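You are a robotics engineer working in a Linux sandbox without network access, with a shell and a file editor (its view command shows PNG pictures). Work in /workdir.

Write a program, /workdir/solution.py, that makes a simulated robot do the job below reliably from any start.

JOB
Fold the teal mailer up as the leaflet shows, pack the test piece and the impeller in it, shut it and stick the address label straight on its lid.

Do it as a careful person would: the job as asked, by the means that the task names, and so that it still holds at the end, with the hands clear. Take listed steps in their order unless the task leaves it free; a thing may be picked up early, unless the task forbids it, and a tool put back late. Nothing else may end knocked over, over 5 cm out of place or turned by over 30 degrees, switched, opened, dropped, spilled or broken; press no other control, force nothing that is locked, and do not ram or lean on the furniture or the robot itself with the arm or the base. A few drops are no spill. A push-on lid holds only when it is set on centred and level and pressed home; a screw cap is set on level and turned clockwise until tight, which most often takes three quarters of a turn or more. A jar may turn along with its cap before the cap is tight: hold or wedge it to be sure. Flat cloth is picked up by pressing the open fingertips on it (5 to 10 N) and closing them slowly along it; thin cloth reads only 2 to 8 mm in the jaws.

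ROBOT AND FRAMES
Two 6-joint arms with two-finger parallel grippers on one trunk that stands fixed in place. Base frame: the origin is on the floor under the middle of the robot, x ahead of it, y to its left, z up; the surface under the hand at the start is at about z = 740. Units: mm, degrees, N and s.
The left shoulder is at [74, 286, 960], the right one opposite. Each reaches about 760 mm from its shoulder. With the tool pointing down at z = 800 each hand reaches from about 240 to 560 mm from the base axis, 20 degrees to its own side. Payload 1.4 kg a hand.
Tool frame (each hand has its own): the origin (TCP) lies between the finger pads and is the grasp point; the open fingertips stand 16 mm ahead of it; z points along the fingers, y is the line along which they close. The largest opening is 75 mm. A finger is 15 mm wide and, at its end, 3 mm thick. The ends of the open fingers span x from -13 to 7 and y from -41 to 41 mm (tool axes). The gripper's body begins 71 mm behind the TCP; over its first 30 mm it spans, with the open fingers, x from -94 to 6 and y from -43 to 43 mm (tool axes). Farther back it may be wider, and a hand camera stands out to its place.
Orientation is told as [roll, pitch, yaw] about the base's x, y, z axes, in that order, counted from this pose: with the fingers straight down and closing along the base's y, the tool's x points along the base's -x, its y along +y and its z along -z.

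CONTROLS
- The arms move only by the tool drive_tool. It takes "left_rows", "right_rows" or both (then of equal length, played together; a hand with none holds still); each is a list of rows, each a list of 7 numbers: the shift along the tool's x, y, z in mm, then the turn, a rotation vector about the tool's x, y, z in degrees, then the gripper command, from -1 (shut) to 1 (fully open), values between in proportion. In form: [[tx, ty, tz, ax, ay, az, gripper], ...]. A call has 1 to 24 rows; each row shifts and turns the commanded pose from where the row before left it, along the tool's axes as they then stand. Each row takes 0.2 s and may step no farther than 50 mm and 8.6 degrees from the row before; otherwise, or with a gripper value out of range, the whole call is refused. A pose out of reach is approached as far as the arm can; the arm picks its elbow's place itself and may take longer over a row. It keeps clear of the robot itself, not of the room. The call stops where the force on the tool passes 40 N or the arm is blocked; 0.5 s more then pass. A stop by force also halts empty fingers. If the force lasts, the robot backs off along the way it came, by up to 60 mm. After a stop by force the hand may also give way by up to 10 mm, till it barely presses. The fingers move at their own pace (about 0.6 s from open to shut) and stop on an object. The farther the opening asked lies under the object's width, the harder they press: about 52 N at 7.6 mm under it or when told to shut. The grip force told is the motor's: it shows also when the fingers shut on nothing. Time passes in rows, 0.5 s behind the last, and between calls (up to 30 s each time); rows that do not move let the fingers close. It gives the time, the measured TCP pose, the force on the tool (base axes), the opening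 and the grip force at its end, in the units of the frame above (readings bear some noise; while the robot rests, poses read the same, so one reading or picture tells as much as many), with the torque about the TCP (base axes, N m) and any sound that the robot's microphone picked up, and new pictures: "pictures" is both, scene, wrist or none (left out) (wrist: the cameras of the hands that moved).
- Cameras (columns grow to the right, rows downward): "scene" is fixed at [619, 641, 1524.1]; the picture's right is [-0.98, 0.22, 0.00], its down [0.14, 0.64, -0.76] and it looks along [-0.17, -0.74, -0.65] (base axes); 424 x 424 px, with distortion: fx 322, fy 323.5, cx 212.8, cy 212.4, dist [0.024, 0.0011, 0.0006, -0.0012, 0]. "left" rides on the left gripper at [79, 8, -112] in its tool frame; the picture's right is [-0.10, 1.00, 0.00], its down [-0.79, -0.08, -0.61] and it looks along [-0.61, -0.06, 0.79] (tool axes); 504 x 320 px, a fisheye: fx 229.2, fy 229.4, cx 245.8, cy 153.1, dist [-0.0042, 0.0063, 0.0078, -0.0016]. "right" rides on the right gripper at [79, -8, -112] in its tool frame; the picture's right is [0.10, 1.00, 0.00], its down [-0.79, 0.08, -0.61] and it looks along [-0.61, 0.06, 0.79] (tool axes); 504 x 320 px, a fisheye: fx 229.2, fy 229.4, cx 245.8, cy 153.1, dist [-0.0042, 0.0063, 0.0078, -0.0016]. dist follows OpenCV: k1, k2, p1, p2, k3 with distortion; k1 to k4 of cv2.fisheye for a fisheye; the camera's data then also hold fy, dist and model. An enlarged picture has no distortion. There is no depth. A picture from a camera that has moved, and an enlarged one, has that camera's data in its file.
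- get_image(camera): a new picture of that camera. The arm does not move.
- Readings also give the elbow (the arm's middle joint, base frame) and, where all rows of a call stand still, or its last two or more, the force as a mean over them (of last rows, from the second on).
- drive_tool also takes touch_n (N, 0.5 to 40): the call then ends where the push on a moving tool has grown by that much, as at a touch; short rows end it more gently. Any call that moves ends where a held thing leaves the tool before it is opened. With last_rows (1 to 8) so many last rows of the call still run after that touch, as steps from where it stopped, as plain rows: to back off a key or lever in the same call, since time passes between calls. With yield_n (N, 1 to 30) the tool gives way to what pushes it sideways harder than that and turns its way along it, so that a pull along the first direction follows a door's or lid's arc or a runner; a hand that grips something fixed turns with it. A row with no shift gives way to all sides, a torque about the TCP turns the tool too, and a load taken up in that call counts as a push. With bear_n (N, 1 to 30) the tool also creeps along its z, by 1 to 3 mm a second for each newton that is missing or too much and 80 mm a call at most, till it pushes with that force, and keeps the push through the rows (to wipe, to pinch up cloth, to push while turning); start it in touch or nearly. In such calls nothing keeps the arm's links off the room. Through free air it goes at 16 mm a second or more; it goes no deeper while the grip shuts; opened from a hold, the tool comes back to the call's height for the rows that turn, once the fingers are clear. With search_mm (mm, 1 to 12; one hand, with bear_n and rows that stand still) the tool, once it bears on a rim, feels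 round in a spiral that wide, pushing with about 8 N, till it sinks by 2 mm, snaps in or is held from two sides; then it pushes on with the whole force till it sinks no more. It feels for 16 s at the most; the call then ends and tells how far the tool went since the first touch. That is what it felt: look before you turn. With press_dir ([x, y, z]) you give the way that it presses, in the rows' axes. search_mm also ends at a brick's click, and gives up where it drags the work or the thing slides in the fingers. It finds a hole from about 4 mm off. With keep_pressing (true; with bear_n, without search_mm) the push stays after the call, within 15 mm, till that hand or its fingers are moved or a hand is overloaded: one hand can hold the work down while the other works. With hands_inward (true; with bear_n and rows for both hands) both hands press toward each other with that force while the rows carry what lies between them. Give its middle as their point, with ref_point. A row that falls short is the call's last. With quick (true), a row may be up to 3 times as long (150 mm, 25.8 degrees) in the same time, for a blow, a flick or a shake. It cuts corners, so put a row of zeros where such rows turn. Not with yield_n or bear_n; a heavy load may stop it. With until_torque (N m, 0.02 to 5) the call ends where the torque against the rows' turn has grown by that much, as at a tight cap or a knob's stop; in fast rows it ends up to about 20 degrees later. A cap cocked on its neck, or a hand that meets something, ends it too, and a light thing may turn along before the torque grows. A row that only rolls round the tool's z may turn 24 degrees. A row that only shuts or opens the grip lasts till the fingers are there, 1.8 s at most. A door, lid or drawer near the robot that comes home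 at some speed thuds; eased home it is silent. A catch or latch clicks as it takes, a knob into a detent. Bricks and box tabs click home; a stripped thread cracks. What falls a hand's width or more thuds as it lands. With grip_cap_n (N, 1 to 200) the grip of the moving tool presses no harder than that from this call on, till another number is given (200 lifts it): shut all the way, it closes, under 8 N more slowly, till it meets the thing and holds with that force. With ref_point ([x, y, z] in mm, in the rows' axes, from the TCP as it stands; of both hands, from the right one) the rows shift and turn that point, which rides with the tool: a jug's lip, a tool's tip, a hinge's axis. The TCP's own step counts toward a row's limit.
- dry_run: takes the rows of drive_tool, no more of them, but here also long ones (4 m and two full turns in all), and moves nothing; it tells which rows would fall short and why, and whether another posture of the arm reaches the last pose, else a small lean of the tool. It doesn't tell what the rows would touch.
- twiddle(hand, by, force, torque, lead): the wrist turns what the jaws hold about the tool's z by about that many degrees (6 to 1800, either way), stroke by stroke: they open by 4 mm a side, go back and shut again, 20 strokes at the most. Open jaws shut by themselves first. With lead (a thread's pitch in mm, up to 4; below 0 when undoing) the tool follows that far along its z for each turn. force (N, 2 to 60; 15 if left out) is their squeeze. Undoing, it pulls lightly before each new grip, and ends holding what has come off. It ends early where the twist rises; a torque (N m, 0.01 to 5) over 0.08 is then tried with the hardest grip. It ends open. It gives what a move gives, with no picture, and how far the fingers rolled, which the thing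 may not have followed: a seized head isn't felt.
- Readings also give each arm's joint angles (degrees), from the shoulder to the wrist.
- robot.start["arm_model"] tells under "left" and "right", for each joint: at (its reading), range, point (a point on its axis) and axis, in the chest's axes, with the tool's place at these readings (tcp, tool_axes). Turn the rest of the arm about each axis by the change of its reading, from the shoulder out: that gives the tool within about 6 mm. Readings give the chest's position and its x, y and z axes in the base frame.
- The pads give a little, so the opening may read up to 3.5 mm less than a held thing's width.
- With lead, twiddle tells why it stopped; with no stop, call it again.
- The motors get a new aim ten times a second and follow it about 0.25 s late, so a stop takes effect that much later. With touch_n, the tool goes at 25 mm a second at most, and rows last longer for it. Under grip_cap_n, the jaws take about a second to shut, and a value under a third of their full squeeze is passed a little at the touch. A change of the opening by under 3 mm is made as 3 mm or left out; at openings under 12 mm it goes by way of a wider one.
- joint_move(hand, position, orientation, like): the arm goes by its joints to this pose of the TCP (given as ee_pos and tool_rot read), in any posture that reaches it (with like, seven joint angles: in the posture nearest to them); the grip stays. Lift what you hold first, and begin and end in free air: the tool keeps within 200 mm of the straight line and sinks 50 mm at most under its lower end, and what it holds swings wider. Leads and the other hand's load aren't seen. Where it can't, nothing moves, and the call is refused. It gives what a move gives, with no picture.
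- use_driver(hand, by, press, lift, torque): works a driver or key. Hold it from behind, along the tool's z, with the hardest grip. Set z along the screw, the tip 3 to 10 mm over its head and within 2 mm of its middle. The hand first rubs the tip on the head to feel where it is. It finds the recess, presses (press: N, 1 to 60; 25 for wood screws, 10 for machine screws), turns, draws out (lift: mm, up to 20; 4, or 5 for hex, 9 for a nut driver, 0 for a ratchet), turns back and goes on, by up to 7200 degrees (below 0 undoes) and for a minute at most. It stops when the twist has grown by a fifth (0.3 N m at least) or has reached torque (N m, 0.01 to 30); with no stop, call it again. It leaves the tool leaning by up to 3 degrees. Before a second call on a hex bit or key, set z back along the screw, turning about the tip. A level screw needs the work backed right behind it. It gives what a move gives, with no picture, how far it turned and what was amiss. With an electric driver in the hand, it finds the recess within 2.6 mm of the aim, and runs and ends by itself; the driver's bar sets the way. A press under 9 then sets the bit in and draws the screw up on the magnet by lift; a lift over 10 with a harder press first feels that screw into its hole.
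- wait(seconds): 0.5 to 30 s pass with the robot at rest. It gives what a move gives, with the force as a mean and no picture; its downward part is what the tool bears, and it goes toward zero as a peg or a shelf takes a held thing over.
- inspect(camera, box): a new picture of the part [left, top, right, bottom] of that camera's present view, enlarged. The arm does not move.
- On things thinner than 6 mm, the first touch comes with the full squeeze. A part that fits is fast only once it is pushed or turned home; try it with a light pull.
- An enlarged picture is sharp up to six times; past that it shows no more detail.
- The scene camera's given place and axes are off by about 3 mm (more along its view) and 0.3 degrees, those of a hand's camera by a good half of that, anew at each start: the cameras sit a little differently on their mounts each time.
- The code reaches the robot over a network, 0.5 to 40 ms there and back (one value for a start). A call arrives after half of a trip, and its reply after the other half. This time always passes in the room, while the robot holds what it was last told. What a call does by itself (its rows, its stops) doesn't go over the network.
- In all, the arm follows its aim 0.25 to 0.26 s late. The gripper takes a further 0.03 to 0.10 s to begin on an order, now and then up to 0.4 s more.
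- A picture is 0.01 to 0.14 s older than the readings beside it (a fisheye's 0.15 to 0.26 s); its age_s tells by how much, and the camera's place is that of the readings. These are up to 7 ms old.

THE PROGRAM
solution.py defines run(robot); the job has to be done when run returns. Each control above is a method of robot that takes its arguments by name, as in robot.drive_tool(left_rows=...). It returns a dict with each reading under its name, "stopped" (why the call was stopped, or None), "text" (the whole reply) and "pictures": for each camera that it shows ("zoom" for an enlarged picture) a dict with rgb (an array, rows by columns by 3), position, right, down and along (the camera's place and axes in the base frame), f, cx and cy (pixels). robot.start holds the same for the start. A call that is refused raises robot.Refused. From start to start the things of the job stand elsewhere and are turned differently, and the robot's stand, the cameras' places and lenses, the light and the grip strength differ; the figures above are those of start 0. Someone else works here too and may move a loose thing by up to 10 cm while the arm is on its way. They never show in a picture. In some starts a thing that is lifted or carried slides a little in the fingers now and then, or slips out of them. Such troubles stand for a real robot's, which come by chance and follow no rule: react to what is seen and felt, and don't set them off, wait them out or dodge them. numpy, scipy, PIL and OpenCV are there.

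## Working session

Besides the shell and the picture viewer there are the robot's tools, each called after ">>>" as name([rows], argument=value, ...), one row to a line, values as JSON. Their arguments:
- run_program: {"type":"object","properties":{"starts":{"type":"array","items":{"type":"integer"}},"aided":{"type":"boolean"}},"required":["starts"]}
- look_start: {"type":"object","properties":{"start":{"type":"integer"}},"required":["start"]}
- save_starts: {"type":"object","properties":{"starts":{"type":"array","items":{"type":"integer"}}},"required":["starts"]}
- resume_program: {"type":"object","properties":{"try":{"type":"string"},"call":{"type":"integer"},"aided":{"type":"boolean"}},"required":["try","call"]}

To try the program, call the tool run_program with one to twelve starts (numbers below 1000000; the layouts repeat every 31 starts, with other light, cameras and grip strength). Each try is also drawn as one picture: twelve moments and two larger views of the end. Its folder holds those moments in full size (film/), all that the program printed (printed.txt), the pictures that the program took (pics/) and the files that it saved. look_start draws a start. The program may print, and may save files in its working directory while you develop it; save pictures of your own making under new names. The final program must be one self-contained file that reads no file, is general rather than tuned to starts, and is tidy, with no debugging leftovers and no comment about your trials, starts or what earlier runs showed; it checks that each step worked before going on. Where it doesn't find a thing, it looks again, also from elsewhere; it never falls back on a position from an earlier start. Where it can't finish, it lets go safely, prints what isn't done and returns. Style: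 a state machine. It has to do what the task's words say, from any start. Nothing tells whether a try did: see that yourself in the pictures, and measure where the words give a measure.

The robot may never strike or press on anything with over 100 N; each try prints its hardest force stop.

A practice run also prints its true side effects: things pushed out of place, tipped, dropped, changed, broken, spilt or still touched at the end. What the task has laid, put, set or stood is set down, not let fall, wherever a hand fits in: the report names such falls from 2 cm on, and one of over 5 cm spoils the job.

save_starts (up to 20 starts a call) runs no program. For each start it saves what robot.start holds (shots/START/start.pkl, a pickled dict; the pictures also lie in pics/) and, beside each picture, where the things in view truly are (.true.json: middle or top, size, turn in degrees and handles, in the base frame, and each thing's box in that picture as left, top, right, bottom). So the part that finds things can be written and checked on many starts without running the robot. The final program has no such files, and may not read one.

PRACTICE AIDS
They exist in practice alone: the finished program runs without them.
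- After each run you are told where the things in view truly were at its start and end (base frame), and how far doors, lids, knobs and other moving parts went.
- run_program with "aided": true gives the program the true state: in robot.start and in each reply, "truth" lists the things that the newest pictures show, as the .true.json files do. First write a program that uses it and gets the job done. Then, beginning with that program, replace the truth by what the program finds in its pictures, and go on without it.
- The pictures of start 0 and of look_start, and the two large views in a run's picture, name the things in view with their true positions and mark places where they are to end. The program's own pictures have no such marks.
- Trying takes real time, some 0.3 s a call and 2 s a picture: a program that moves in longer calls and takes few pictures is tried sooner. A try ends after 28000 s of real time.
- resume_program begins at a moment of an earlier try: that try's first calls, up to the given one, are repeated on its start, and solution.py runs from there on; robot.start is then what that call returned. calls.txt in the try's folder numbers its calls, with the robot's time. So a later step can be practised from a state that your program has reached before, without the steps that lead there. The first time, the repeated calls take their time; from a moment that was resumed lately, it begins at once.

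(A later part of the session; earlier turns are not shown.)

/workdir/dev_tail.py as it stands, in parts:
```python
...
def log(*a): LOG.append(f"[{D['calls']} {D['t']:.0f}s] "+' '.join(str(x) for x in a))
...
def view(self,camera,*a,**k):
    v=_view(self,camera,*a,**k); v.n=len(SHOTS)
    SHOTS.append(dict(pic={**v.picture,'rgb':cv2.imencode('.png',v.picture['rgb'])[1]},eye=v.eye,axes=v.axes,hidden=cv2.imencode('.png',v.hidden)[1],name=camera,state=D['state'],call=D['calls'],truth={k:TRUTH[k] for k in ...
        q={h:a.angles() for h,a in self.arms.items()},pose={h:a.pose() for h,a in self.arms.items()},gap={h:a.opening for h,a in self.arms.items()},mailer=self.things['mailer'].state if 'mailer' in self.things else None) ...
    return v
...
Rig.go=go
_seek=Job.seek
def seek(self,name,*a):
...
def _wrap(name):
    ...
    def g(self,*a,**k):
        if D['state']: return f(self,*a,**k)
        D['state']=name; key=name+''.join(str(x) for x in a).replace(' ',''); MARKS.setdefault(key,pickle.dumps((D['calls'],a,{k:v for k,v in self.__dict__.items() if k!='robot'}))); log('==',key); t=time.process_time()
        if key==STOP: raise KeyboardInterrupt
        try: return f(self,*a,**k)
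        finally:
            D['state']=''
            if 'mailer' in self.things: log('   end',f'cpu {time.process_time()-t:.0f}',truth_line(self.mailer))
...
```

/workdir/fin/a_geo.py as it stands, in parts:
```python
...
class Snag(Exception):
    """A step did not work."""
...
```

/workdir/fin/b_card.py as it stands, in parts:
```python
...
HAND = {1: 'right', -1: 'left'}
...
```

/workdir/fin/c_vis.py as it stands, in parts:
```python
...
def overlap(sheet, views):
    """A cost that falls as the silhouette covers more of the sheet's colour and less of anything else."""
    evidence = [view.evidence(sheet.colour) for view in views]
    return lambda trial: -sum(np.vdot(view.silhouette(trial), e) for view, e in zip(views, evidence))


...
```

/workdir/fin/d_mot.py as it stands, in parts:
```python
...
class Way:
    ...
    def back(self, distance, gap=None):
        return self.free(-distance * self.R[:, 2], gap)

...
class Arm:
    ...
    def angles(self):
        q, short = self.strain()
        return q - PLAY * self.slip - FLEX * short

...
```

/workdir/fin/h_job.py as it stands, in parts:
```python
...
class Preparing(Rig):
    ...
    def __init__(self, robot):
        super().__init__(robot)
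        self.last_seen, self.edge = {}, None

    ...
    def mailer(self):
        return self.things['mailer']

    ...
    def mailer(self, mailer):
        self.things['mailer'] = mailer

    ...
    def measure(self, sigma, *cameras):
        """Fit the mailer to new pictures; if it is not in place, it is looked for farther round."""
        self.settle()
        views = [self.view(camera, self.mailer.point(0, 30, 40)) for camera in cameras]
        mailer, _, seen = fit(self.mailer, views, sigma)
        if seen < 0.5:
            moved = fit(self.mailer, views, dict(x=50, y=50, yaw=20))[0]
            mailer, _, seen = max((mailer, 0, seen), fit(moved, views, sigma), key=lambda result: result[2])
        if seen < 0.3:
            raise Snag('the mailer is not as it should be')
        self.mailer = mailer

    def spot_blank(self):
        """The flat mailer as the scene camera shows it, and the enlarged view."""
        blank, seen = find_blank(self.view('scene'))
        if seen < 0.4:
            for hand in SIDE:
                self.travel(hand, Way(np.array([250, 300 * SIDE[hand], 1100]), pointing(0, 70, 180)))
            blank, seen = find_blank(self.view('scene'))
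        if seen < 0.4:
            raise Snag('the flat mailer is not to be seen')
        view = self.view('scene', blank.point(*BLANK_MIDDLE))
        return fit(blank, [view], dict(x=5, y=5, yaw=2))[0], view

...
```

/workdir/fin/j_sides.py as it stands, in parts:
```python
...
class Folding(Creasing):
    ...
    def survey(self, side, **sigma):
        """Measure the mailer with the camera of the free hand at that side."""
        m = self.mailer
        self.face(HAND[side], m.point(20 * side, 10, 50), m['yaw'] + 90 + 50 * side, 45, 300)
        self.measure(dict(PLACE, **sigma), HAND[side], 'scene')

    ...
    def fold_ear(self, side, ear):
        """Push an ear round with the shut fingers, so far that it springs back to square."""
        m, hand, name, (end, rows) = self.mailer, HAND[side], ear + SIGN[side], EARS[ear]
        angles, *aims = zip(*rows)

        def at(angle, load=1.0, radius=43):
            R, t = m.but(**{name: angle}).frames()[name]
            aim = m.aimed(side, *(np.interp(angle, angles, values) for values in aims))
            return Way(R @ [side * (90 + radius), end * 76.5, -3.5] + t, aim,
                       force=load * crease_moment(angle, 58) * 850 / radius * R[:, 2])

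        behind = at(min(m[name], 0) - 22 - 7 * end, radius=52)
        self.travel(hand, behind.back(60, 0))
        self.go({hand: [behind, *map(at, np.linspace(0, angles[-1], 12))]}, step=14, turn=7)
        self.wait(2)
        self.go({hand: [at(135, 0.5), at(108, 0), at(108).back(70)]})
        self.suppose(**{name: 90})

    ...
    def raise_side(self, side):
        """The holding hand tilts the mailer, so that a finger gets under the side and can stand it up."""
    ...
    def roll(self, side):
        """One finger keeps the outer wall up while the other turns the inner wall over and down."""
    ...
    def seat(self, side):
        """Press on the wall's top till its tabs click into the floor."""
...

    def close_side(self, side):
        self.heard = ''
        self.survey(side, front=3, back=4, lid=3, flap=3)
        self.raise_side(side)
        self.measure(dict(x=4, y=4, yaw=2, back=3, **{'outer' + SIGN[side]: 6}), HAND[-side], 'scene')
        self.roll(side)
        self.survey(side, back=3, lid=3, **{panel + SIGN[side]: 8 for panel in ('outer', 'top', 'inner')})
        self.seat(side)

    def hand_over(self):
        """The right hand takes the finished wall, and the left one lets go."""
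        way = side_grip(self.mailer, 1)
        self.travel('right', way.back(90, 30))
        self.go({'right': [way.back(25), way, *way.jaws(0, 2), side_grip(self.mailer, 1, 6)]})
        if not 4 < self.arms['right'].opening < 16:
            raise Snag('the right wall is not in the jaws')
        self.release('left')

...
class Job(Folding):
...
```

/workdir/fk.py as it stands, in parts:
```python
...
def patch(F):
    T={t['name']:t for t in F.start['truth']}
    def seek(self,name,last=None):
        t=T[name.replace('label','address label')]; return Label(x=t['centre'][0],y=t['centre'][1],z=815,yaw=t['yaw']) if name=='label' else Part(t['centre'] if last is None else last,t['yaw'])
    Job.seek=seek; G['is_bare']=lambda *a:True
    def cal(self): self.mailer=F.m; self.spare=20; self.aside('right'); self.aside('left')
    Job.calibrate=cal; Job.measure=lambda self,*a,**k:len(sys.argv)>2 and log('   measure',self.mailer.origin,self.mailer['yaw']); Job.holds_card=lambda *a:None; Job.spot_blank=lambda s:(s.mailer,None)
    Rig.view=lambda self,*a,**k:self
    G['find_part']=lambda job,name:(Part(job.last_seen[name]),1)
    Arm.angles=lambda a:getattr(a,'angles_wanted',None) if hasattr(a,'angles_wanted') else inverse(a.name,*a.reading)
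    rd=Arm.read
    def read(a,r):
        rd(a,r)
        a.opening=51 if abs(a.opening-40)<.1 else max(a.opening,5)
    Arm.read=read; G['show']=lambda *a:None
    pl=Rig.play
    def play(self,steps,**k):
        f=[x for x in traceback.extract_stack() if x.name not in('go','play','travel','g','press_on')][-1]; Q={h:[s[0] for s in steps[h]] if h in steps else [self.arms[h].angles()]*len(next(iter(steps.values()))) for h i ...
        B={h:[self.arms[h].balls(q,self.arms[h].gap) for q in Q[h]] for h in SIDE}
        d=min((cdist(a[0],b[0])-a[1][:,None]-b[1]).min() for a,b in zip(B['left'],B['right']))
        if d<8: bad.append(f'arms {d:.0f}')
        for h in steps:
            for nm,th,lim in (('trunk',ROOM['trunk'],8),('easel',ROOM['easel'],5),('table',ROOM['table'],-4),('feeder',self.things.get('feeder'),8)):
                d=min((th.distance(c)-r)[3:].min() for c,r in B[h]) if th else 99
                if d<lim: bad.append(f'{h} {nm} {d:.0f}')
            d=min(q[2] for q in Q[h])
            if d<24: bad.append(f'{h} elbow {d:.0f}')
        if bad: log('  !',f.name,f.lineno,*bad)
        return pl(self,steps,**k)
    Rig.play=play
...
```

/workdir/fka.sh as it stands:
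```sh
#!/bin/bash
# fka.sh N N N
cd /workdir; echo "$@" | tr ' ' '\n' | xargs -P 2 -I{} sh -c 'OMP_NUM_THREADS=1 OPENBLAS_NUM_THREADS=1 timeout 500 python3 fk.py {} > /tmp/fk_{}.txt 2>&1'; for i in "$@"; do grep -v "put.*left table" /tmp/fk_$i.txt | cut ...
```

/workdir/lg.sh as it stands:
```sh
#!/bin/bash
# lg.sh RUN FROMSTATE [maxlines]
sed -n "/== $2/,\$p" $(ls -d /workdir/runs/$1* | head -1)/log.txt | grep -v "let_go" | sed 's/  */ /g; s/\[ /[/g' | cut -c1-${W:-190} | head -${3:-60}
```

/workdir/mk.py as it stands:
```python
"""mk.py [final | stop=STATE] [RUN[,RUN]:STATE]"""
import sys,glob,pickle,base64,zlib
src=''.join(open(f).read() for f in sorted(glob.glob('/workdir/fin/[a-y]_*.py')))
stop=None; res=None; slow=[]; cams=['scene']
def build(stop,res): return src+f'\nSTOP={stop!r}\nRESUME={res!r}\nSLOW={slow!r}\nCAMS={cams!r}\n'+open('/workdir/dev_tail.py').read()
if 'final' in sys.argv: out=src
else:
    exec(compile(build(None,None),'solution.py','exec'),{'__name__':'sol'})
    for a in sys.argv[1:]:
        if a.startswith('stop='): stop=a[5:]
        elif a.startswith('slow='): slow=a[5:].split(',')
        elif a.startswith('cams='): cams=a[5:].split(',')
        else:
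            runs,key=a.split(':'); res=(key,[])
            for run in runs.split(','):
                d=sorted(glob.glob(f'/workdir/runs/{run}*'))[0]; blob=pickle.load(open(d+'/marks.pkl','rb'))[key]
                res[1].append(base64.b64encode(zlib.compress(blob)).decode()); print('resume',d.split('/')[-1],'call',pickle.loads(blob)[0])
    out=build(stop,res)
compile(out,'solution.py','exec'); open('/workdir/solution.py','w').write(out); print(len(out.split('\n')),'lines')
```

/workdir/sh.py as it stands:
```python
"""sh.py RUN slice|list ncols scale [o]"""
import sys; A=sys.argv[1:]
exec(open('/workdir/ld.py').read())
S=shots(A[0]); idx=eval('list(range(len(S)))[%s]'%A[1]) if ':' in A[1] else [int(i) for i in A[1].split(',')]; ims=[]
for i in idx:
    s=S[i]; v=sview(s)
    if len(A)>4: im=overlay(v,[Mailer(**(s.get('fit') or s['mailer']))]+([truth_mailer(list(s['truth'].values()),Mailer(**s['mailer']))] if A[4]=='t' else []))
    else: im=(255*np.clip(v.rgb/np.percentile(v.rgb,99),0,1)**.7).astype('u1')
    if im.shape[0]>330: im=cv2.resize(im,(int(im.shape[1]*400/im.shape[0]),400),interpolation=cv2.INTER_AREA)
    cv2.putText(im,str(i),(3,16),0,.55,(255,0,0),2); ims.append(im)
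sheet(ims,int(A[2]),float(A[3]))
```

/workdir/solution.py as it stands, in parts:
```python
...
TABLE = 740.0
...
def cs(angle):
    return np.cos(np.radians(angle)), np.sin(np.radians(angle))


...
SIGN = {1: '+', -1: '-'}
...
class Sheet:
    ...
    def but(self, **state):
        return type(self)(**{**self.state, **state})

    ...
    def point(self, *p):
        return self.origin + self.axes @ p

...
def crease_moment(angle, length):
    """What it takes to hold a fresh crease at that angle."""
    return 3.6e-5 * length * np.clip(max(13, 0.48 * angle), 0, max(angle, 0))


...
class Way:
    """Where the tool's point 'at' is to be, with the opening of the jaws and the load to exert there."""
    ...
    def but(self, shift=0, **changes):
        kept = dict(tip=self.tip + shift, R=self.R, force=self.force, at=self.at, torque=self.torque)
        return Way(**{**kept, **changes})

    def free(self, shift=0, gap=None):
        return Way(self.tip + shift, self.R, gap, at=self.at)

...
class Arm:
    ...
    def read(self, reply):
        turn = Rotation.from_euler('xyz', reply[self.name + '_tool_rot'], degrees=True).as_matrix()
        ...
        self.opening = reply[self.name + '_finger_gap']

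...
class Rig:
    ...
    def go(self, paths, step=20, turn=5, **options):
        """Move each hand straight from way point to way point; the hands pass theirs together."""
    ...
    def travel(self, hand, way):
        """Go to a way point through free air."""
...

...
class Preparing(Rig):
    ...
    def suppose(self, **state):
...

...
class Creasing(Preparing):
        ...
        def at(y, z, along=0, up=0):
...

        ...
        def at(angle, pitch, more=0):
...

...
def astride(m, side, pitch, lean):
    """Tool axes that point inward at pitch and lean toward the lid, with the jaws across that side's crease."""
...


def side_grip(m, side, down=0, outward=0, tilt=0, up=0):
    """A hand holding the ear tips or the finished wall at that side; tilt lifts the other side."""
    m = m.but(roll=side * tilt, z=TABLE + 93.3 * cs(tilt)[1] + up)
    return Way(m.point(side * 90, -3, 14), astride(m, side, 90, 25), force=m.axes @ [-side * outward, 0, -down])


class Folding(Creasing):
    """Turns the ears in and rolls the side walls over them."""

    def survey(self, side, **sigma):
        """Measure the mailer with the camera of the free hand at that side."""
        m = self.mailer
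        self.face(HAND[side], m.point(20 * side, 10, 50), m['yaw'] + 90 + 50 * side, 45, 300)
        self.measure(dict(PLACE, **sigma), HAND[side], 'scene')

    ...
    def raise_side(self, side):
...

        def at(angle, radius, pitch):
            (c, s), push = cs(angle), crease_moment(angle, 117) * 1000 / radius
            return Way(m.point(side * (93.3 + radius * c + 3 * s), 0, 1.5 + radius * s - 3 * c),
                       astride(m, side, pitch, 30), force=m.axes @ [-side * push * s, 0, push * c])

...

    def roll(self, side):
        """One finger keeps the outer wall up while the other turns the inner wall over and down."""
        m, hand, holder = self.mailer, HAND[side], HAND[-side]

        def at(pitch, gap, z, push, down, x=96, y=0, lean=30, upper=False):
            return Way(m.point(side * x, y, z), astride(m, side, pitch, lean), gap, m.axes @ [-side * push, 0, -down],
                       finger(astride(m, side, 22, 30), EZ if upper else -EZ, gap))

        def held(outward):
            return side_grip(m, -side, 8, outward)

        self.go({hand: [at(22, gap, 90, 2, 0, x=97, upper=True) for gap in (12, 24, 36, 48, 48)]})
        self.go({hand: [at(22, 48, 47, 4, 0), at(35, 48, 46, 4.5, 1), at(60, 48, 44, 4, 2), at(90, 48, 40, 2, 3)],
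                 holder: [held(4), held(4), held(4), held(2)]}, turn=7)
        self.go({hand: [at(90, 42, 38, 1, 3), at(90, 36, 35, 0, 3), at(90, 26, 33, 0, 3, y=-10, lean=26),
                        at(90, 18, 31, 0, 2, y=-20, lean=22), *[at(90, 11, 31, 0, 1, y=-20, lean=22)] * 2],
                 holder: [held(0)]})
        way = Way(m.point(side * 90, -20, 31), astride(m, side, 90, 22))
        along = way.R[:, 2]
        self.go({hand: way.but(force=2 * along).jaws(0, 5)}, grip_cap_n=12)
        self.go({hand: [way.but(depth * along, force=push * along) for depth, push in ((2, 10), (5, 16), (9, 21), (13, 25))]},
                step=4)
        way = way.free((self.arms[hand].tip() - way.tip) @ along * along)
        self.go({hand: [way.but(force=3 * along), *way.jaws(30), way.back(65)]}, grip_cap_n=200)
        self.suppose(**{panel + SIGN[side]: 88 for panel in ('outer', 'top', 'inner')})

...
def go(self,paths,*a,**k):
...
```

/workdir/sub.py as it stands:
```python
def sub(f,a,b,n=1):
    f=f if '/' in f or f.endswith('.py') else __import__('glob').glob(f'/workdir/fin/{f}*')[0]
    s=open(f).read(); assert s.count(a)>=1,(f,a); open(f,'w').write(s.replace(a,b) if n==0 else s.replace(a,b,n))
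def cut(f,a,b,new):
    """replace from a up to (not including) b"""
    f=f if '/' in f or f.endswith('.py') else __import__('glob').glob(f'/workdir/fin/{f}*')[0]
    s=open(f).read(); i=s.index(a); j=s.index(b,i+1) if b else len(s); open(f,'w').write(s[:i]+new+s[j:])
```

```bash
cd /workdir; ./lg.sh 068 close_side1 34; python3 sh.py 068 2:12 5 0.7
```

```text
[259 516s] == close_side1
[263 521s] fit [0, 1] seen 0.93 box 420,59,-91 tilt 0 err 1.9,-3.4,-0.4 f=92/90 b=89/90 fE+=90 bE+=90 fE-=90/91 bE-=90/91
[265 525s] raise_side:1507.0 l tip [-90.2 0.2 12.5] err [-0.2 3.2 -1.5] push [-0.2 -1.9 1.7] gap 2.2
[266 525s] shot 2 box 420,59,-91 tilt 0 err 1.9,-3.4,-0.4 f=92/90 b=89/90 fE+=90 bE+=90 fE-=90/90 bE-=90/90
[267 526s] raise_side:1507.1 l tip [-93.1 -7. 14.5] err [-3.1 -4. -3.5] push [0.2 -0.6 2.4] gap 2.2
[268 526s] shot 3 box 413,62,-91 tilt 1 err 8.9,-6.4,-0.4 f=92/90 b=89/90 fE+=90 bE+=90 fE-=90/90 bE-=90/90
[269 528s] raise_side:1507.2 l tip [-92.3 -4.7 17.5] err [-1.3 -1.7 -0.9] push [-0. -0.5 1.1] gap 2.2
[270 528s] shot 4 box 416,61,-92 tilt 12 err 5.9,-5.4,0.6 f=92/90 b=89/90 fE+=90 bE+=90 fE-=90/90 bE-=90/90 outer-=0/8
[271 529s] raise_side:1508.0 r tip [235.1 -11.7 43. ] err [-2.9 -1.7 -2. ] push [2.8 -2.5 4.8] gap 0.0
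[272 529s] shot 5 box 416,61,-92 tilt 12 err 5.9,-5.4,0.6 f=92/90 b=89/90 fE+=90 bE+=90 fE-=90/90 bE-=90/90 outer-=0/8
[273 530s] raise_side:1508.1 r tip [202.4 -2.8 26.2] err [2.4 -2.8 -5.8] push [1.9 -2.1 3.5] gap 0.0
[274 530s] shot 6 box 419,69,-91 tilt 10 err 2.9,-13.4,-0.4 f=92/90 b=89/90 fE+=90 bE+=90 fE-=90/91 bE-=90/91 outer-=0/7
[275 531s] raise_side:1509.0 r tip [182.8 -0.6 45.6] err [1.4 -0.6 -3.3] push [0.6 -1. 2. ] gap 0.0
[275 531s] raise_side:1509.0 l tip [-101.3 -3. 14.8] err [-10.3 0. -2.5] push [1.5 -0.6 1.1] gap 2.2
[276 531s] shot 7 box 418,70,-91 tilt 4 err 3.9,-14.4,-0.4 f=92/90 b=89/90 fE+=90/74 bE+=90 outer+=0/9 top+=0/15 inner+=0/14 fE-=90/91 bE-=90/91 outer-=0/4
[277 532s] raise_side:1509.1 r tip [164.3 0. 53.3] err [5.2 0. -9.8] push [0.5 -2. 3.5] gap 0.0
[277 532s] raise_side:1509.1 l tip [-95.6 -3.4 13.7] err [-5.6 -0.4 -0.3] push [0.5 -0.5 -2.5] gap 2.3
[278 532s] shot 8 box 418,65,-91 tilt 1 err 3.9,-9.4,-0.4 f=92/90 b=89 fE+=90/75 bE+=90/97 outer+=0/10 top+=0/55 inner+=0/13 fE-=90/91 bE-=90/91
[279 534s] raise_side:1509.2 r tip [138.6 0.9 75.3] err [-2.3 0.9 3.3] push [-0.2 -0.6 0.1] gap 0.0
[279 534s] raise_side:1509.2 l tip [-94.6 -2.8 14.2] err [-4.6 0.2 0.2] push [0.4 -0.2 -7.5] gap 2.2
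[280 534s] shot 9 box 418,65,-91 tilt 1 err 3.9,-9.4,-0.4 f=92/90 b=89 fE+=90/75 bE+=90/97 outer+=0/10 top+=0/83 inner+=0/12 fE-=90/91 bE-=90/91
[281 535s] raise_side:1509.3 r tip [118.2 -3.1 85. ] err [-6.7 -3.1 5.6] push [1.3 -0.6 0. ] gap 0.0
[281 535s] raise_side:1509.3 l tip [-93.2 -2.4 13.9] err [-3.2 0.6 -0.1] push [1.3 -0.1 -7.7] gap 2.2
[282 535s] shot 10 box 419,64,-90 tilt 0 err 2.9,-8.4,-1.4 f=92/90 b=89 fE+=90/75 bE+=90/97 top+=0/41 fE-=90/91 bE-=90/91
[283 536s] raise_side:1509.4 r tip [91.3 -4.5 93.3] err [-8.1 -4.5 3.9] push [2.5 -1.1 1.2] gap 0.0
[283 536s] raise_side:1509.4 l tip [-90. -1.8 13.4] err [-0. 1.2 -0.6] push [1.8 -0.3 -7.4] gap 2.2
[284 536s] shot 11 box 420,61,-90 tilt 0 err 1.9,-5.4,-1.4 f=92/90 b=89/90 fE+=90/75 bE+=90/97 fE-=90/91 bE-=90/92
[287 537s] fit [12, 13] seen 0.58 box 420,61,-90 tilt 0 err 2.8,-6.5,0.3 f=92/90 b=89/90 fE+=90/75 bE+=90/97 outer+=86/0 fE-=90/91 bE-=90/92
[288 540s] roll:1524 r tip [91.1 -4.6 92.4] err [-5.9 -4.6 2.4] push [1. -0.7 -0.2] gap 47.5
[289 543s] roll:1525 r tip [84.1 -7.9 31.6] err [-11.9 -7.9 -8.4] push [0.1 0. -0.2] gap 47.5
[289 543s] roll:1525 l tip [-81.4 -3.5 13.1] err [8.6 -0.5 -0.9] push [0.8 0.2 -8.4] gap 2.2
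[290 545s] roll:1527 r tip [94.6 -21.3 24.3] err [-1.4 -1.3 -6.7] push [0.8 -0.8 2.2] gap 11.4
[290 545s] roll:1527 l tip [-84.5 -2.1 13.6] err [5.5 0.9 -0.4] push [-0.7 0.3 -8.8] gap 2.2
[291 546s] roll:1532 r tip [89.5 -20.7 25.6] err [-0.5 -0.7 -5.4] push [0.7 -0.2 1.3] gap 0.0
```

View /workdir/pics/m.png

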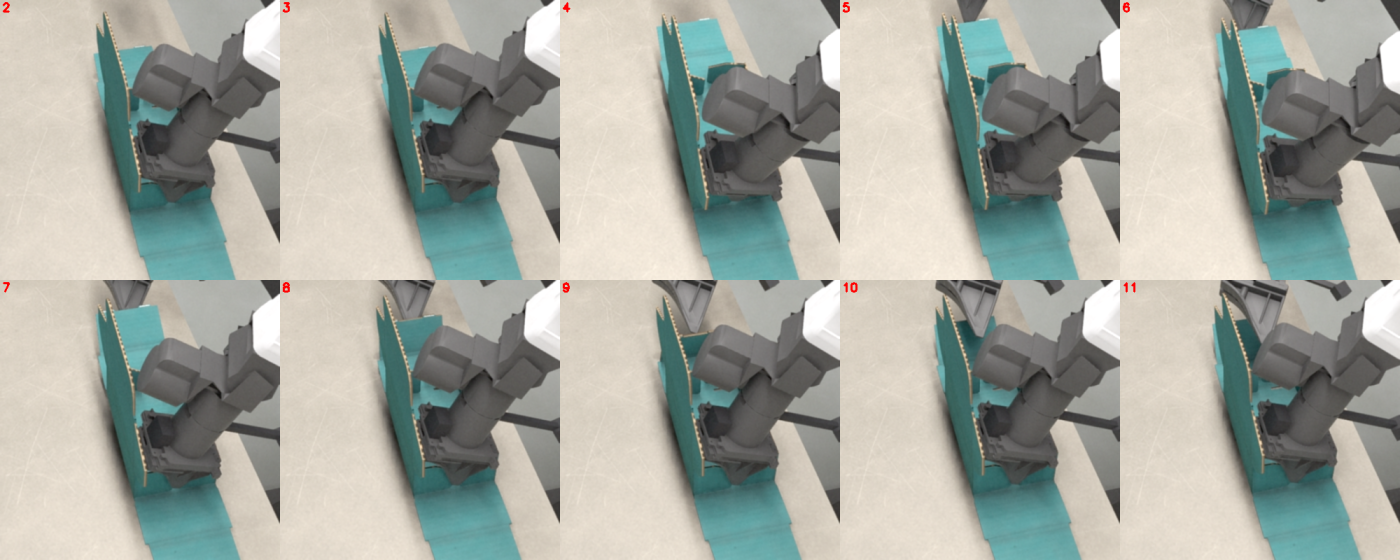

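```bash
cd /workdir; cat > /tmp/e.py <<'E'
exec(open('/workdir/sub.py').read())
cut('j_','def side_grip','class Folding','''def tilted(m, side, tilt, up=0):
    """The mailer standing on its crease at that side, with the other side lifted."""
    return m.but(roll=side * tilt, z=TABLE + 93.3 * cs(tilt)[1] + up)


def side_grip(m, side, down=0, outward=0):
    """A hand holding the ear tips or the finished wall at that side."""
    return Way(m.point(side * 90, -3, 14), astride(m, side, 90, 25), force=m.axes @ [-side * outward, 0, -down])


''')
cut('j_','        def at(angle, radius, pitch):\n            (c, s), push','    def roll','''        def at(angle, radius, pitch, tilt=0, under=3):
            (c, s), push = cs(angle), crease_moment(angle - tilt, 117) * 1000 / radius
            crease = tilted(m, -side, tilt).point(side * 93.3, 0, 1.5)
            return Way(crease + m.axes @ [side * (radius * c + under * s), 0, radius * s - under * c],
                       astride(m, side, pitch, 30), force=m.axes @ [-side * push * s, 0, push * c])

        def held(tilt, up):
            return side_grip(tilted(m, -side, tilt, up), -side)

        self.travel(hand, at(24, 175, 30, 24, 10).free(gap=0))
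        self.go({holder: [side_grip(m, -side, 2), held(8, 2), held(24, 3)]})
        self.go({hand: [at(24, 150, 28, 24, 24), at(24, 98, 26, 24, 18)]}, step=25)
        self.go({hand: [at(32, 95, 26, 22), at(42, 90, 26, 13), at(52, 86, 28, 4), at(62, 85, 26), at(74, 85, 22), at(88, 88, 22)],
                 holder: [held(22, 3), held(13, 2), held(4, 1), *(side_grip(m, -side, 8, pull) for pull in (0, 1, 2))]}, step=12)
        self.suppose(**{'outer' + SIGN[side]: 87})

''')
E
python3 /tmp/e.py; python3 mk.py; L=12 ./fka.sh 0 6; grep -n "map(at, np.lin" solution.py; python3 mk.py 067:fold_ears1 slow=fold_ear:1448,raise_side cams=scene,right
```

```text
1724 lines
--- 0 robot 338 cpu 28 calls 133
--- 6 robot 343 cpu 30 calls 137
[52 134s]   ! bend_back 1347 right feeder 5
1451:        self.go({hand: [behind, *map(at, np.linspace(0, angles[-1], 12))]}, step=14, turn=7)
resume 067_start0 call 245
1724 lines
```

```bash
cd /workdir; python3 mk.py 067:fold_ears1 slow=fold_ear:1451,raise_side cams=scene,right
```

```text
resume 067_start0 call 245
1724 lines
```

>>> resume_program(try="067_start0", call=245, aided=true)

```text
start 0: the program ran to its end; ended at 595 s after 151 calls; force stops 0; side effects: none; picture: runs/069_start0/film.png
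truly, at the start (base frame, mm): teal mailer middle [487.0, -158.0, 741.0], turned 99.0 degrees; test piece middle [434.0, 111.0, 749.0], turned 162.0 degrees; teal mailer inside top [483.0, -158.0, 743.0], turned 99.0 degrees; impeller middle [428.0, 209.0, 749.0], turned -119.0 degrees; address label middle [477.0, -477.0, 815.0], turned -125.0 degrees; teal mailer lid middle [315.0, -185.0, 741.0], turned to -0.0 degrees (shut 90.0, open 0.0); teal mailer back wall middle [400.0, -172.0, 741.0], turned to -0.0 degrees (shut 90.0, open 0.0); teal mailer left lid wing middle [331.0, -289.0, 741.0], turned to 0.0 degrees (shut 90.0, open 0.0); teal mailer tuck flap middle [233.0, -198.0, 741.0], turned to -0.0 degrees (shut 90.0, open 0.0); teal mailer left back ear middle [420.0, -285.0, 741.0], turned to 0.0 degrees (shut 90.0, open 0.0); teal mailer right lid wing middle [298.0, -81.0, 741.0], turned to 0.0 degrees (shut 90.0, open 0.0); teal mailer right back ear middle [384.0, -58.0, 741.0], turned to 0.0 degrees (shut 90.0, open 0.0); teal mailer left outer wall middle [507.0, -281.0, 741.0], turned to -0.0 degrees (shut 90.0, open 0.0); teal mailer right inner wall middle [457.0, 34.0, 741.0], turned to 0.0 degrees (shut 90.0, open 0.0); teal mailer right wall top middle [462.0, 0.0, 741.0], turned to 0.0 degrees (shut 90.0, open 0.0); teal mailer right outer wall middle [468.0, -34.0, 741.0], turned to -0.0 degrees (shut 90.0, open 0.0)
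truly, at the end (base frame, mm): teal mailer middle [413.0, 47.0, 741.0], turned -91.0 degrees; test piece middle [546.0, 381.0, 749.0], turned -81.0 degrees; teal mailer inside top [417.0, 47.0, 743.0], turned -91.0 degrees; impeller middle [423.0, 440.0, 749.0], turned -98.0 degrees; address label middle [477.0, -477.0, 815.0], turned -125.0 degrees; teal mailer left front ear middle [358.0, 138.0, 781.0], turned to 89.5 degrees (shut 90.0, open 0.0); teal mailer left back ear middle [446.0, 137.0, 772.0], turned to 89.6 degrees (shut 90.0, open 0.0); teal mailer left outer wall middle [415.0, 172.0, 745.0], turned to 6.7 degrees (shut 90.0, open 0.0); teal mailer left wall top middle [415.0, 207.0, 749.0], turned to 1.2 degrees (shut 90.0, open 0.0); teal mailer left lid wing middle [474.0, 152.0, 860.0], turned to -0.1 degrees (shut 90.0, open 0.0); teal mailer right lid wing middle [472.0, -59.0, 860.0], turned to -1.3 degrees (shut 90.0, open 0.0); teal mailer front wall middle [337.0, 48.0, 766.0], turned to 50.9 degrees (shut 90.0, open 0.0); teal mailer left inner wall middle [415.0, 241.0, 755.0], turned to 1.2 degrees (shut 90.0, open 0.0); teal mailer tuck flap middle [476.0, 47.0, 942.0], turned to -1.1 degrees (shut 90.0, open 0.0); teal mailer back wall middle [470.0, 47.0, 773.0], turned to 89.2 degrees (shut 90.0, open 0.0); teal mailer lid middle [473.0, 47.0, 859.0], turned to -1.2 degrees (shut 90.0, open 0.0)
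truly, parts that move: teal mailer lid turns from 90 (shut) to 0 (open) degrees: -0 at the start, -1.3 to -0 on the way, -1.2 at the end; teal mailer back wall turns from 90 (shut) to 0 (open) degrees: -0 at the start, -0 to 91.9 on the way, 89.2 at the end; teal mailer left lid wing turns from 90 (shut) to 0 (open) degrees: 0 at the start, -0.1 to 0.2 on the way, -0.1 at the end; teal mailer tuck flap turns from 90 (shut) to 0 (open) degrees: -0 at the start, -1.2 to -0 on the way, -1.1 at the end; teal mailer left back ear turns from 90 (shut) to 0 (open) degrees: 0 at the start, 0 to 96.9 on the way, 89.6 at the end; teal mailer right lid wing turns from 90 (shut) to 0 (open) degrees: 0 at the start, -1.5 to 0.3 on the way, -1.3 at the end; teal mailer right back ear turns from 90 (shut) to 0 (open) degrees: 0 at the start, -32.3 to 172 on the way, 78.9 at the end; teal mailer left outer wall turns from 90 (shut) to 0 (open) degrees: -0 at the start, -0 to 19.6 on the way, 6.7 at the end
close_side: the right wall does not click home
```

```bash
cd /workdir; ./lg.sh 069 fold_ears1 130 | sed 's/box.*f=9./ /; s/fE-=.*//' | awk 'NR<32 || NR>57'
```

```text
[245 483s] == fold_ears1
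[249 486s] fit [0, 1] seen 0.93 box 420,57,-92 tilt 0 err 1.3,-2.6,0.4 f=89/90 b=90/90 bE+=-31 
[251 492s] fold_ear:1451.0 r tip [138. -76.1 20.3] err [-0.9 -1. -1. ] push [0.7 0. 0.5] gap 0.0
[253 492s] shot 3 box 420,57,-92 tilt 0 err 1.3,-2.6,0.4 f=89/90 b=90/90 bE+=-31 
[254 493s] fold_ear:1451.1 r tip [135.4 -65.1 17.8] err [2.4 -3.3 -3.6] push [-0.5 0.1 -0.3] gap 0.0
[256 493s] shot 5 box 420,57,-92 tilt 0 err 1.3,-2.6,0.4 f=89/90 b=90/90 fE+=0/8 bE+=-31 
[257 494s] fold_ear:1451.2 r tip [132.6 -54.1 17.9] err [-0.3 -2.8 -3.6] push [1. 0.3 1. ] gap 0.0
[259 494s] shot 7 box 420,57,-92 tilt 0 err 1.3,-2.6,0.4 f=89/90 b=90/90 fE+=0/19 bE+=-31 
[260 495s] fold_ear:1451.3 r tip [129. -44.8 18.1] err [-1.3 -3.7 -3.6] push [1. 0.5 1.1] gap 0.0
[262 495s] shot 9 box 420,57,-91 tilt 0 err 1.3,-2.6,-0.6 f=89/90 b=90/90 fE+=0/28 bE+=-31 
[263 496s] fold_ear:1451.4 r tip [124.9 -34.7 18.4] err [-0.6 -2.9 -3.4] push [-0. 0.9 0.5] gap 0.0
[265 496s] shot 11 box 421,57,-91 tilt 0 err 0.3,-2.6,-0.6 f=89/90 b=90/90 fE+=0/41 bE+=-31 
[266 497s] fold_ear:1451.5 r tip [116.4 -25.5 20.2] err [-2. -1.4 -1.7] push [0.9 0. 1.4] gap 0.0
[268 497s] shot 13 box 421,57,-91 tilt 0 err 0.3,-2.6,-0.6 f=89/90 b=90 fE+=0/57 bE+=-31/-32 
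[269 498s] fold_ear:1451.6 r tip [106.5 -18.3 22.9] err [-3.2 -0.1 1. ] push [0. 0.3 0.7] gap 0.0
[271 498s] shot 15 box 421,57,-91 tilt 0 err 0.3,-2.6,-0.6 f=89/90 b=90 fE+=0/70 bE+=-31/-32 
[272 499s] fold_ear:1451.7 r tip [96.3 -13.7 24.9] err [-3.6 0.9 2.9] push [-0.4 -0. 0.9] gap 0.0
[274 499s] shot 17 box 421,57,-91 tilt 0 err 0.3,-2.6,-0.6 f=89/90 b=90 fE+=0/88 bE+=-31/-32 
[275 500s] fold_ear:1451.8 r tip [84.3 -15.5 23.3] err [-5.2 -2. 1.3] push [0.2 -0.4 1.1] gap 0.0
[277 500s] shot 19 box 420,57,-91 tilt 0 err 1.3,-2.6,-0.6 f=89/90 b=90 fE+=0/106 bE+=-31/-32 
[278 502s] fold_ear:1451.9 r tip [72.7 -19.2 23.5] err [-6.4 -4.4 1.5] push [0.6 -1. 0.5] gap 0.0
[280 502s] shot 21 box 420,57,-91 tilt 0 err 1.3,-2.6,-0.6 f=89/90 b=90/90 fE+=0/124 bE+=-31/-32 
[281 503s] fold_ear:1451.10 r tip [62.9 -26.3 23.4] err [-6.4 -7.6 1.4] push [-0.1 -0.7 -0.2] gap 0.0
[283 503s] shot 23 box 420,57,-91 tilt 0 err 1.3,-2.6,-0.6 f=89/90 b=90/90 fE+=0/141 bE+=-31/-32 
[284 504s] fold_ear:1451.11 r tip [55.1 -35.1 22.4] err [-5.6 -10.3 0.5] push [0.3 -1.2 -0. ] gap 0.0
[286 504s] shot 25 box 420,58,-92 tilt 0 err 1.3,-3.6,0.4 f=89/90 b=90/90 fE+=0/157 bE+=-31 
[287 506s] fold_ear:1451.12 r tip [49.9 -41.4 22. ] err [-4. -8.6 0.2] push [-0.7 -1.6 -0.7] gap 0.0
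[289 506s] shot 27 box 418,58,-93 tilt 0 err 3.3,-3.6,1.4 f=89/90 b=90/90 fE+=0/162 bE+=-31 
[291 512s] fold_ear:1453 r tip [131. -38.9 61.8] err [-1.7 -0.6 -1.4] push [2.4 -1.1 1.3] gap 0.0
[293 516s] fold_ear:1451.0 r tip [109.4 102.6 20.9] err [-2.4 -1.5 -0.3] push [1.2 -0.5 0.7] gap 0.0
[295 516s] shot 29 box 418,58,-93 tilt 0 err 3.3,-3.6,1.4 f=89/90 b=90/90 fE+=90 bE+=-31/-32 
[333 535s] == close_side1
[337 540s] fit [54, 55] seen 0.94 box 420,59,-92 tilt 0 err 1.2,-3.2,0.3 f=89/90 b=89/90 fE+=90 bE+=90 
[339 545s] raise_side:1511.0 l tip [-89.5 0.4 12.4] err [0.5 3.4 -1.6] push [-0.1 -1.3 0.3] gap 2.2
[341 545s] shot 57 box 420,59,-92 tilt 0 err 1.2,-3.2,0.3 f=89/90 b=89/90 fE+=90 bE+=90 
[342 546s] raise_side:1511.1 l tip [-91.5 -3.3 15.3] err [-0.4 -0.3 -1.1] push [-0. -0.5 1.1] gap 2.2
[344 546s] shot 59 box 416,61,-92 tilt 8 err 5.2,-5.2,0.3 f=89/90 b=89/90 fE+=90 bE+=90 
[345 548s] raise_side:1511.2 l tip [-90.5 -0.6 17.6] err [-2.6 2.4 0.5] push [0.3 -0.7 0.9] gap 2.2
[347 548s] shot 61 box 419,62,-92 tilt 23 err 2.2,-6.2,0.3 f=89/90 b=89/90 fE+=90 bE+=90 
[348 549s] raise_side:1512.0 r tip [229.8 -1.7 114.7] err [-1.6 -1.7 -1.7] push [1.4 -1. 0.3] gap 0.0
[350 549s] shot 63 box 419,62,-92 tilt 23 err 2.2,-6.2,0.3 f=89/90 b=89/90 fE+=90 bE+=90 
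[351 550s] raise_side:1512.1 r tip [179. -3.1 98.6] err [-2.5 -3.1 -2.1] push [2.3 -1.1 1. ] gap 0.0
[353 550s] shot 65 box 419,62,-92 tilt 23 err 2.2,-6.2,0.3 f=89/90 b=89/90 fE+=90 bE+=90 
[354 552s] raise_side:1513.0 r tip [164.8 -1.8 118.2] err [-3.3 -1.8 -0.9] push [2.9 -1.6 1.3] gap 0.0
[354 552s] raise_side:1513.0 l tip [-90.7 -0.8 18.4] err [-2. 2.2 1.2] push [0.4 -0.3 -0. ] gap 2.2
[356 552s] shot 67 box 418,62,-92 tilt 22 err 3.2,-6.2,0.3 f=89/90 b=89/90 fE+=90/75 bE+=90 outer+=0/9 top+=0/5 inner+=0/5 
[357 553s] raise_side:1513.1 r tip [164.4 3.5 94.1] err [5. 3.5 -7.4] push [-0.1 -1.8 1.6] gap 0.0
[357 553s] raise_side:1513.1 l tip [-96.2 0.3 18.5] err [-5.4 3.3 2.1] push [1.2 0.6 -3.4] gap 2.3
[359 553s] shot 69 box 421,65,-91 tilt 14 err 0.2,-9.2,-0.7 f=89/90 b=89/90 fE+=90/75 bE+=90 outer+=0/10 top+=0/12 inner+=0/10 
[360 554s] raise_side:1513.2 r tip [157.5 1. 65.6] err [9.2 1. -14.8] push [-0.5 -2.5 3.3] gap 0.0
[360 554s] raise_side:1513.2 l tip [-99.2 -1.1 15.9] err [-8.5 1.9 0.7] push [0.7 -1.2 2.4] gap 2.4
[362 554s] shot 71 box 420,67,-91 tilt 5 err 1.2,-11.2,-0.7 f=89/89 b=89 fE+=90/77 bE+=90/98 outer+=0/17 top+=0/37 inner+=0/11 
[363 555s] raise_side:1513.3 r tip [134. 7.9 78. ] err [-1.9 7.9 2.8] push [3.5 -4.3 2.4] gap 0.0
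[363 555s] raise_side:1513.3 l tip [-96.3 -2.4 14.5] err [-6.3 0.6 0.5] push [0.7 -0.3 -7. ] gap 2.2
[365 555s] shot 73 box 419,67,-90 tilt 0 err 2.2,-11.2,-1.7 f=89/89 b=89 fE+=90/77 bE+=90/98 outer+=0/18 top+=0/79 inner+=0/11 
[366 557s] raise_side:1513.4 r tip [114.2 1. 83.9] err [-5.4 1. 1.5] push [3.7 -2.9 2.5] gap 0.0
[366 557s] raise_side:1513.4 l tip [-95.9 -2.4 14.3] err [-5.9 0.6 0.3] push [1.6 -0.3 -6.9] gap 2.3
[368 557s] shot 75 box 419,67,-90 tilt 0 err 2.2,-11.2,-1.7 f=89/89 b=89 fE+=90/77 bE+=90/98 outer+=0/3 top+=0/41 
[369 558s] raise_side:1513.5 r tip [90.9 -5.3 91.8] err [-8.5 -5.3 2.5] push [2.8 -1.2 0.9] gap 0.0
[369 558s] raise_side:1513.5 l tip [-95.3 -2.8 14.1] err [-5.3 0.2 0.1] push [2.5 -0.2 -7.1] gap 2.3
[371 558s] shot 77 box 419,66,-90 tilt 0 err 2.2,-10.2,-1.7 f=89/89 b=89 fE+=90/77 bE+=90/98 outer+=0/3 top+=0/41 
[374 559s] fit [78, 79] seen 0.54 box 419,66,-90 tilt 0 err 2.2,-14.1,0.0 f=89/89 b=86 fE+=90/77 bE+=90/98 outer+=86/3 top+=0/41 
[375 562s] roll:1528 r tip [90.6 -3.5 91.7] err [-6.4 -3.5 1.7] push [1.2 -0.6 0.4] gap 47.5
[376 565s] roll:1529 r tip [82.9 -8.8 31.2] err [-13.1 -8.8 -8.8] push [0.1 0.5 -1. ] gap 47.5
[376 565s] roll:1529 l tip [-79.8 -5. 14.1] err [10.2 -2. 0.1] push [0.7 0.8 -9.2] gap 2.2
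[377 567s] roll:1531 r tip [94.3 -22.8 24.4] err [-1.7 -2.8 -6.6] push [0.7 -0.3 1.2] gap 11.4
[377 567s] roll:1531 l tip [-81.8 -4. 14. ] err [8.2 -1. 0. ] push [-1. 0.8 -9.6] gap 2.2
[378 568s] roll:1536 r tip [89.3 -22.5 24.3] err [-0.7 -2.5 -6.7] push [0.5 0.4 0.4] gap 0.0
[379 570s] roll:1537 r tip [94.6 -10.7 4.5] err [4.6 4.5 -14.5] push [0.9 6.5 -16.3] gap 0.0
[380 573s] roll:1540 r tip [87.8 -33.6 63.5] err [-2.2 0.2 -1.7] push [0.2 -0. 0.1] gap 30.0
[384 577s] fit [80, 81] seen 0.70 box 414,47,-90 tilt 1 err 1.1,-0.8,0.3 f=89/89 b=85/89 lid=5/-1 fE+=90/73 bE+=90 outer+=94 top+=88 inner+=88 
[386 582s] seat:1548 r tip [86.3 0.1 69.6] err [-3.7 0.1 -1.4] push [0.3 0.8 -1.6] gap 0.0
[387 583s] seat:1550 r tip [94.1 -13.1 41. ] err [4.1 -13.1 -25. ] push [0.1 0.8 -3.8] gap 0.0
[388 584s] seat:1550 r tip [96.2 -20.8 25.3] err [6.2 -20.8 -40.7] push [0.5 -0.5 -2.3] gap 0.0
[389 585s] seat:1550 r tip [95. -22.9 21.8] err [5. -22.9 -44.2] push [0.6 -0.2 -6.7] gap 0.0
[390 586s] seat:1550 r tip [92.5 -21.4 17.6] err [2.5 -21.4 -48.4] push [0.5 -0.6 -9.1] gap 0.0
[391 588s] seat:1553 r tip [89.5 -0.8 107.9] err [-0.5 -0.8 -3.1] push [0.2 -0.1 0.3] gap 0.0
[391 588s] end cpu 8 box 413,47,-91 tilt 0 err 2.1,-0.8,1.3 f=89/89 b=85/89 lid=5/-1 fE+=90/73 bE+=90/79 outer+=94 top+=88 inner+=88 
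[391 588s] PRINT close_side: the right wall does not click home
[394 593s] stopped at {'left': array([28.6, 25. , 119.6, 13.6, 102.5, 23. ]), 'right': array([44.7, 31.9, 91.6, 43.3, 97.1, -64.4])}
```

```bash
cd /workdir; ./lg.sh 069 fold_ears1 130 | sed 's/box.*f=9./ /; s/fE-=.*//' | awk 'NR>=32 && NR<=57' | grep shot | cut -c1-20,70-; python3 sh.py 069 26,27,28,29,31,33,35,37,39,41 5 0.55
```

```text
[298 518s] shot 31 b0 fE+=90 bE+=-31/4 
[301 519s] shot 33 b0 fE+=90/93 bE+=-31/20 
[304 520s] shot 35 b0 fE+=90/93 bE+=-31/33 
[307 521s] shot 37 b0 fE+=90/93 bE+=-31/44 
[310 523s] shot 39 b0 fE+=90/93 bE+=-31/58 
[313 524s] shot 41 b0 fE+=90/93 bE+=-31/83 
[316 525s] shot 43 b0 fE+=90/93 bE+=-31/103 
[319 526s] shot 45 b0/90 fE+=90/94 bE+=-31/120 
[322 527s] shot 47 b0/90 fE+=90/98 bE+=-31/138 
[325 528s] shot 49 b0/90 fE+=90/93 bE+=-31/155 
[328 529s] shot 51 b0/90 fE+=90/93 bE+=-31/169 
[331 530s] shot 53 b=90/90 fE+=90/93 bE+=-31/172 
```

View /workdir/pics/m.png

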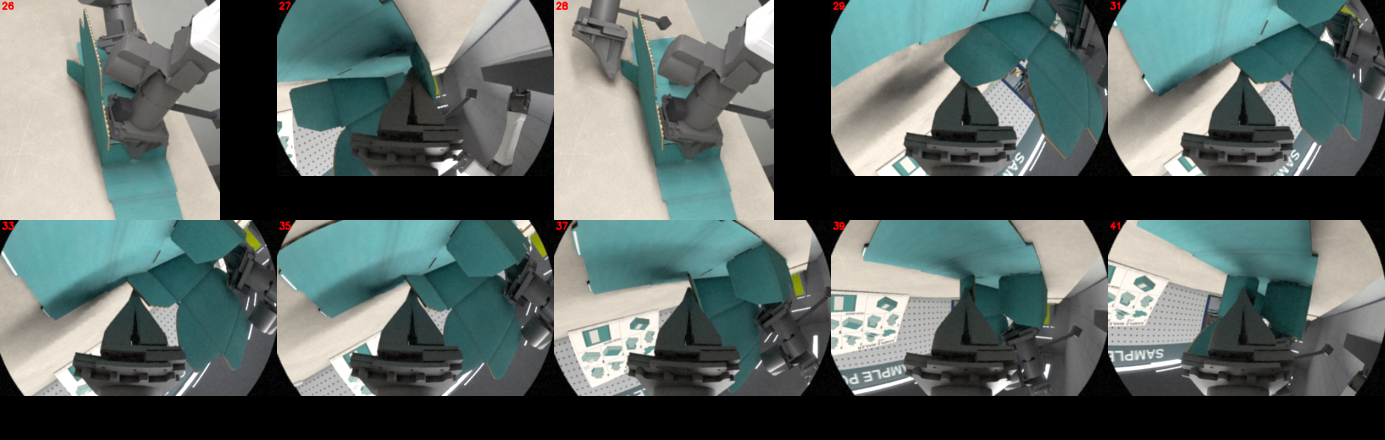

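```bash
cd /workdir; cat > /tmp/e.py <<'E'
exec(open('/workdir/sub.py').read())
sub('j_',"self.go({hand: [at(135, 0.5), at(108, 0), at(108).back(70)]})","self.go({hand: [at(angles[-1] - 6).free(), at(angles[-1]).back(105)]})")
sub('h_',"""        views = [self.view(camera, self.mailer.point(0, 30, 40)) for camera in cameras]
""","""        self.views = views = [self.view(camera, self.mailer.point(0, 30, 40)) for camera in cameras]
""")
sub('h_',"self.last_seen, self.edge = {}, None","self.last_seen, self.edge, self.views = {}, None, []")
sub('h_',"    def spot_blank(self):",'''    def rule_out(self, trouble, *states):
        """Raise the trouble if the last pictures agree better with one of those other states."""
        cost = overlap(self.mailer, self.views)
        if min(cost(self.mailer.but(**state)) for state in states) < cost(self.mailer):
            raise Snag(trouble)

    def spot_blank(self):''')
cut('j_',"    def close_side","    def hand_over",'''    def close_side(self, side):
        outer, top, inner = (panel + SIGN[side] for panel in ('outer', 'top', 'inner'))
        self.heard = ''
        self.survey(side, front=3, back=4, lid=3, flap=3)
        self.raise_side(side)
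        self.measure(dict(x=4, y=4, yaw=2, back=3, **{outer: 4}), HAND[side], 'scene')
        self.rule_out('the side has not come up', {outer: 10}, {outer: 15, top: 60})
        self.roll(side)
        self.survey(side, back=3, lid=3, **{outer: 3})
        self.rule_out('the side has sprung open', {outer: 50, top: 45, inner: 45}, {outer: 10, top: 20, inner: 0})
        self.seat(side)

''')
sub('dev_tail.py',"if k!='robot'}","if k not in('robot','views')}")
sub('dev_tail.py',"_seek=Job.seek",'''_ro=Job.rule_out
def rule_out(self,trouble,*states):
    cost=overlap(self.mailer,self.views); log('   rule_out',trouble,[round(cost(self.mailer.but(**s))-cost(self.mailer)) for s in states]); _ro(self,trouble,*states)
Job.rule_out=rule_out
_seek=Job.seek''')
sub('fk.py',"Job.holds_card=lambda *a:None;","Job.holds_card=Job.rule_out=lambda *a:None;")
E
python3 /tmp/e.py; python3 mk.py 067:fold_ears1
```

```text
resume 067_start0 call 245
1737 lines
```

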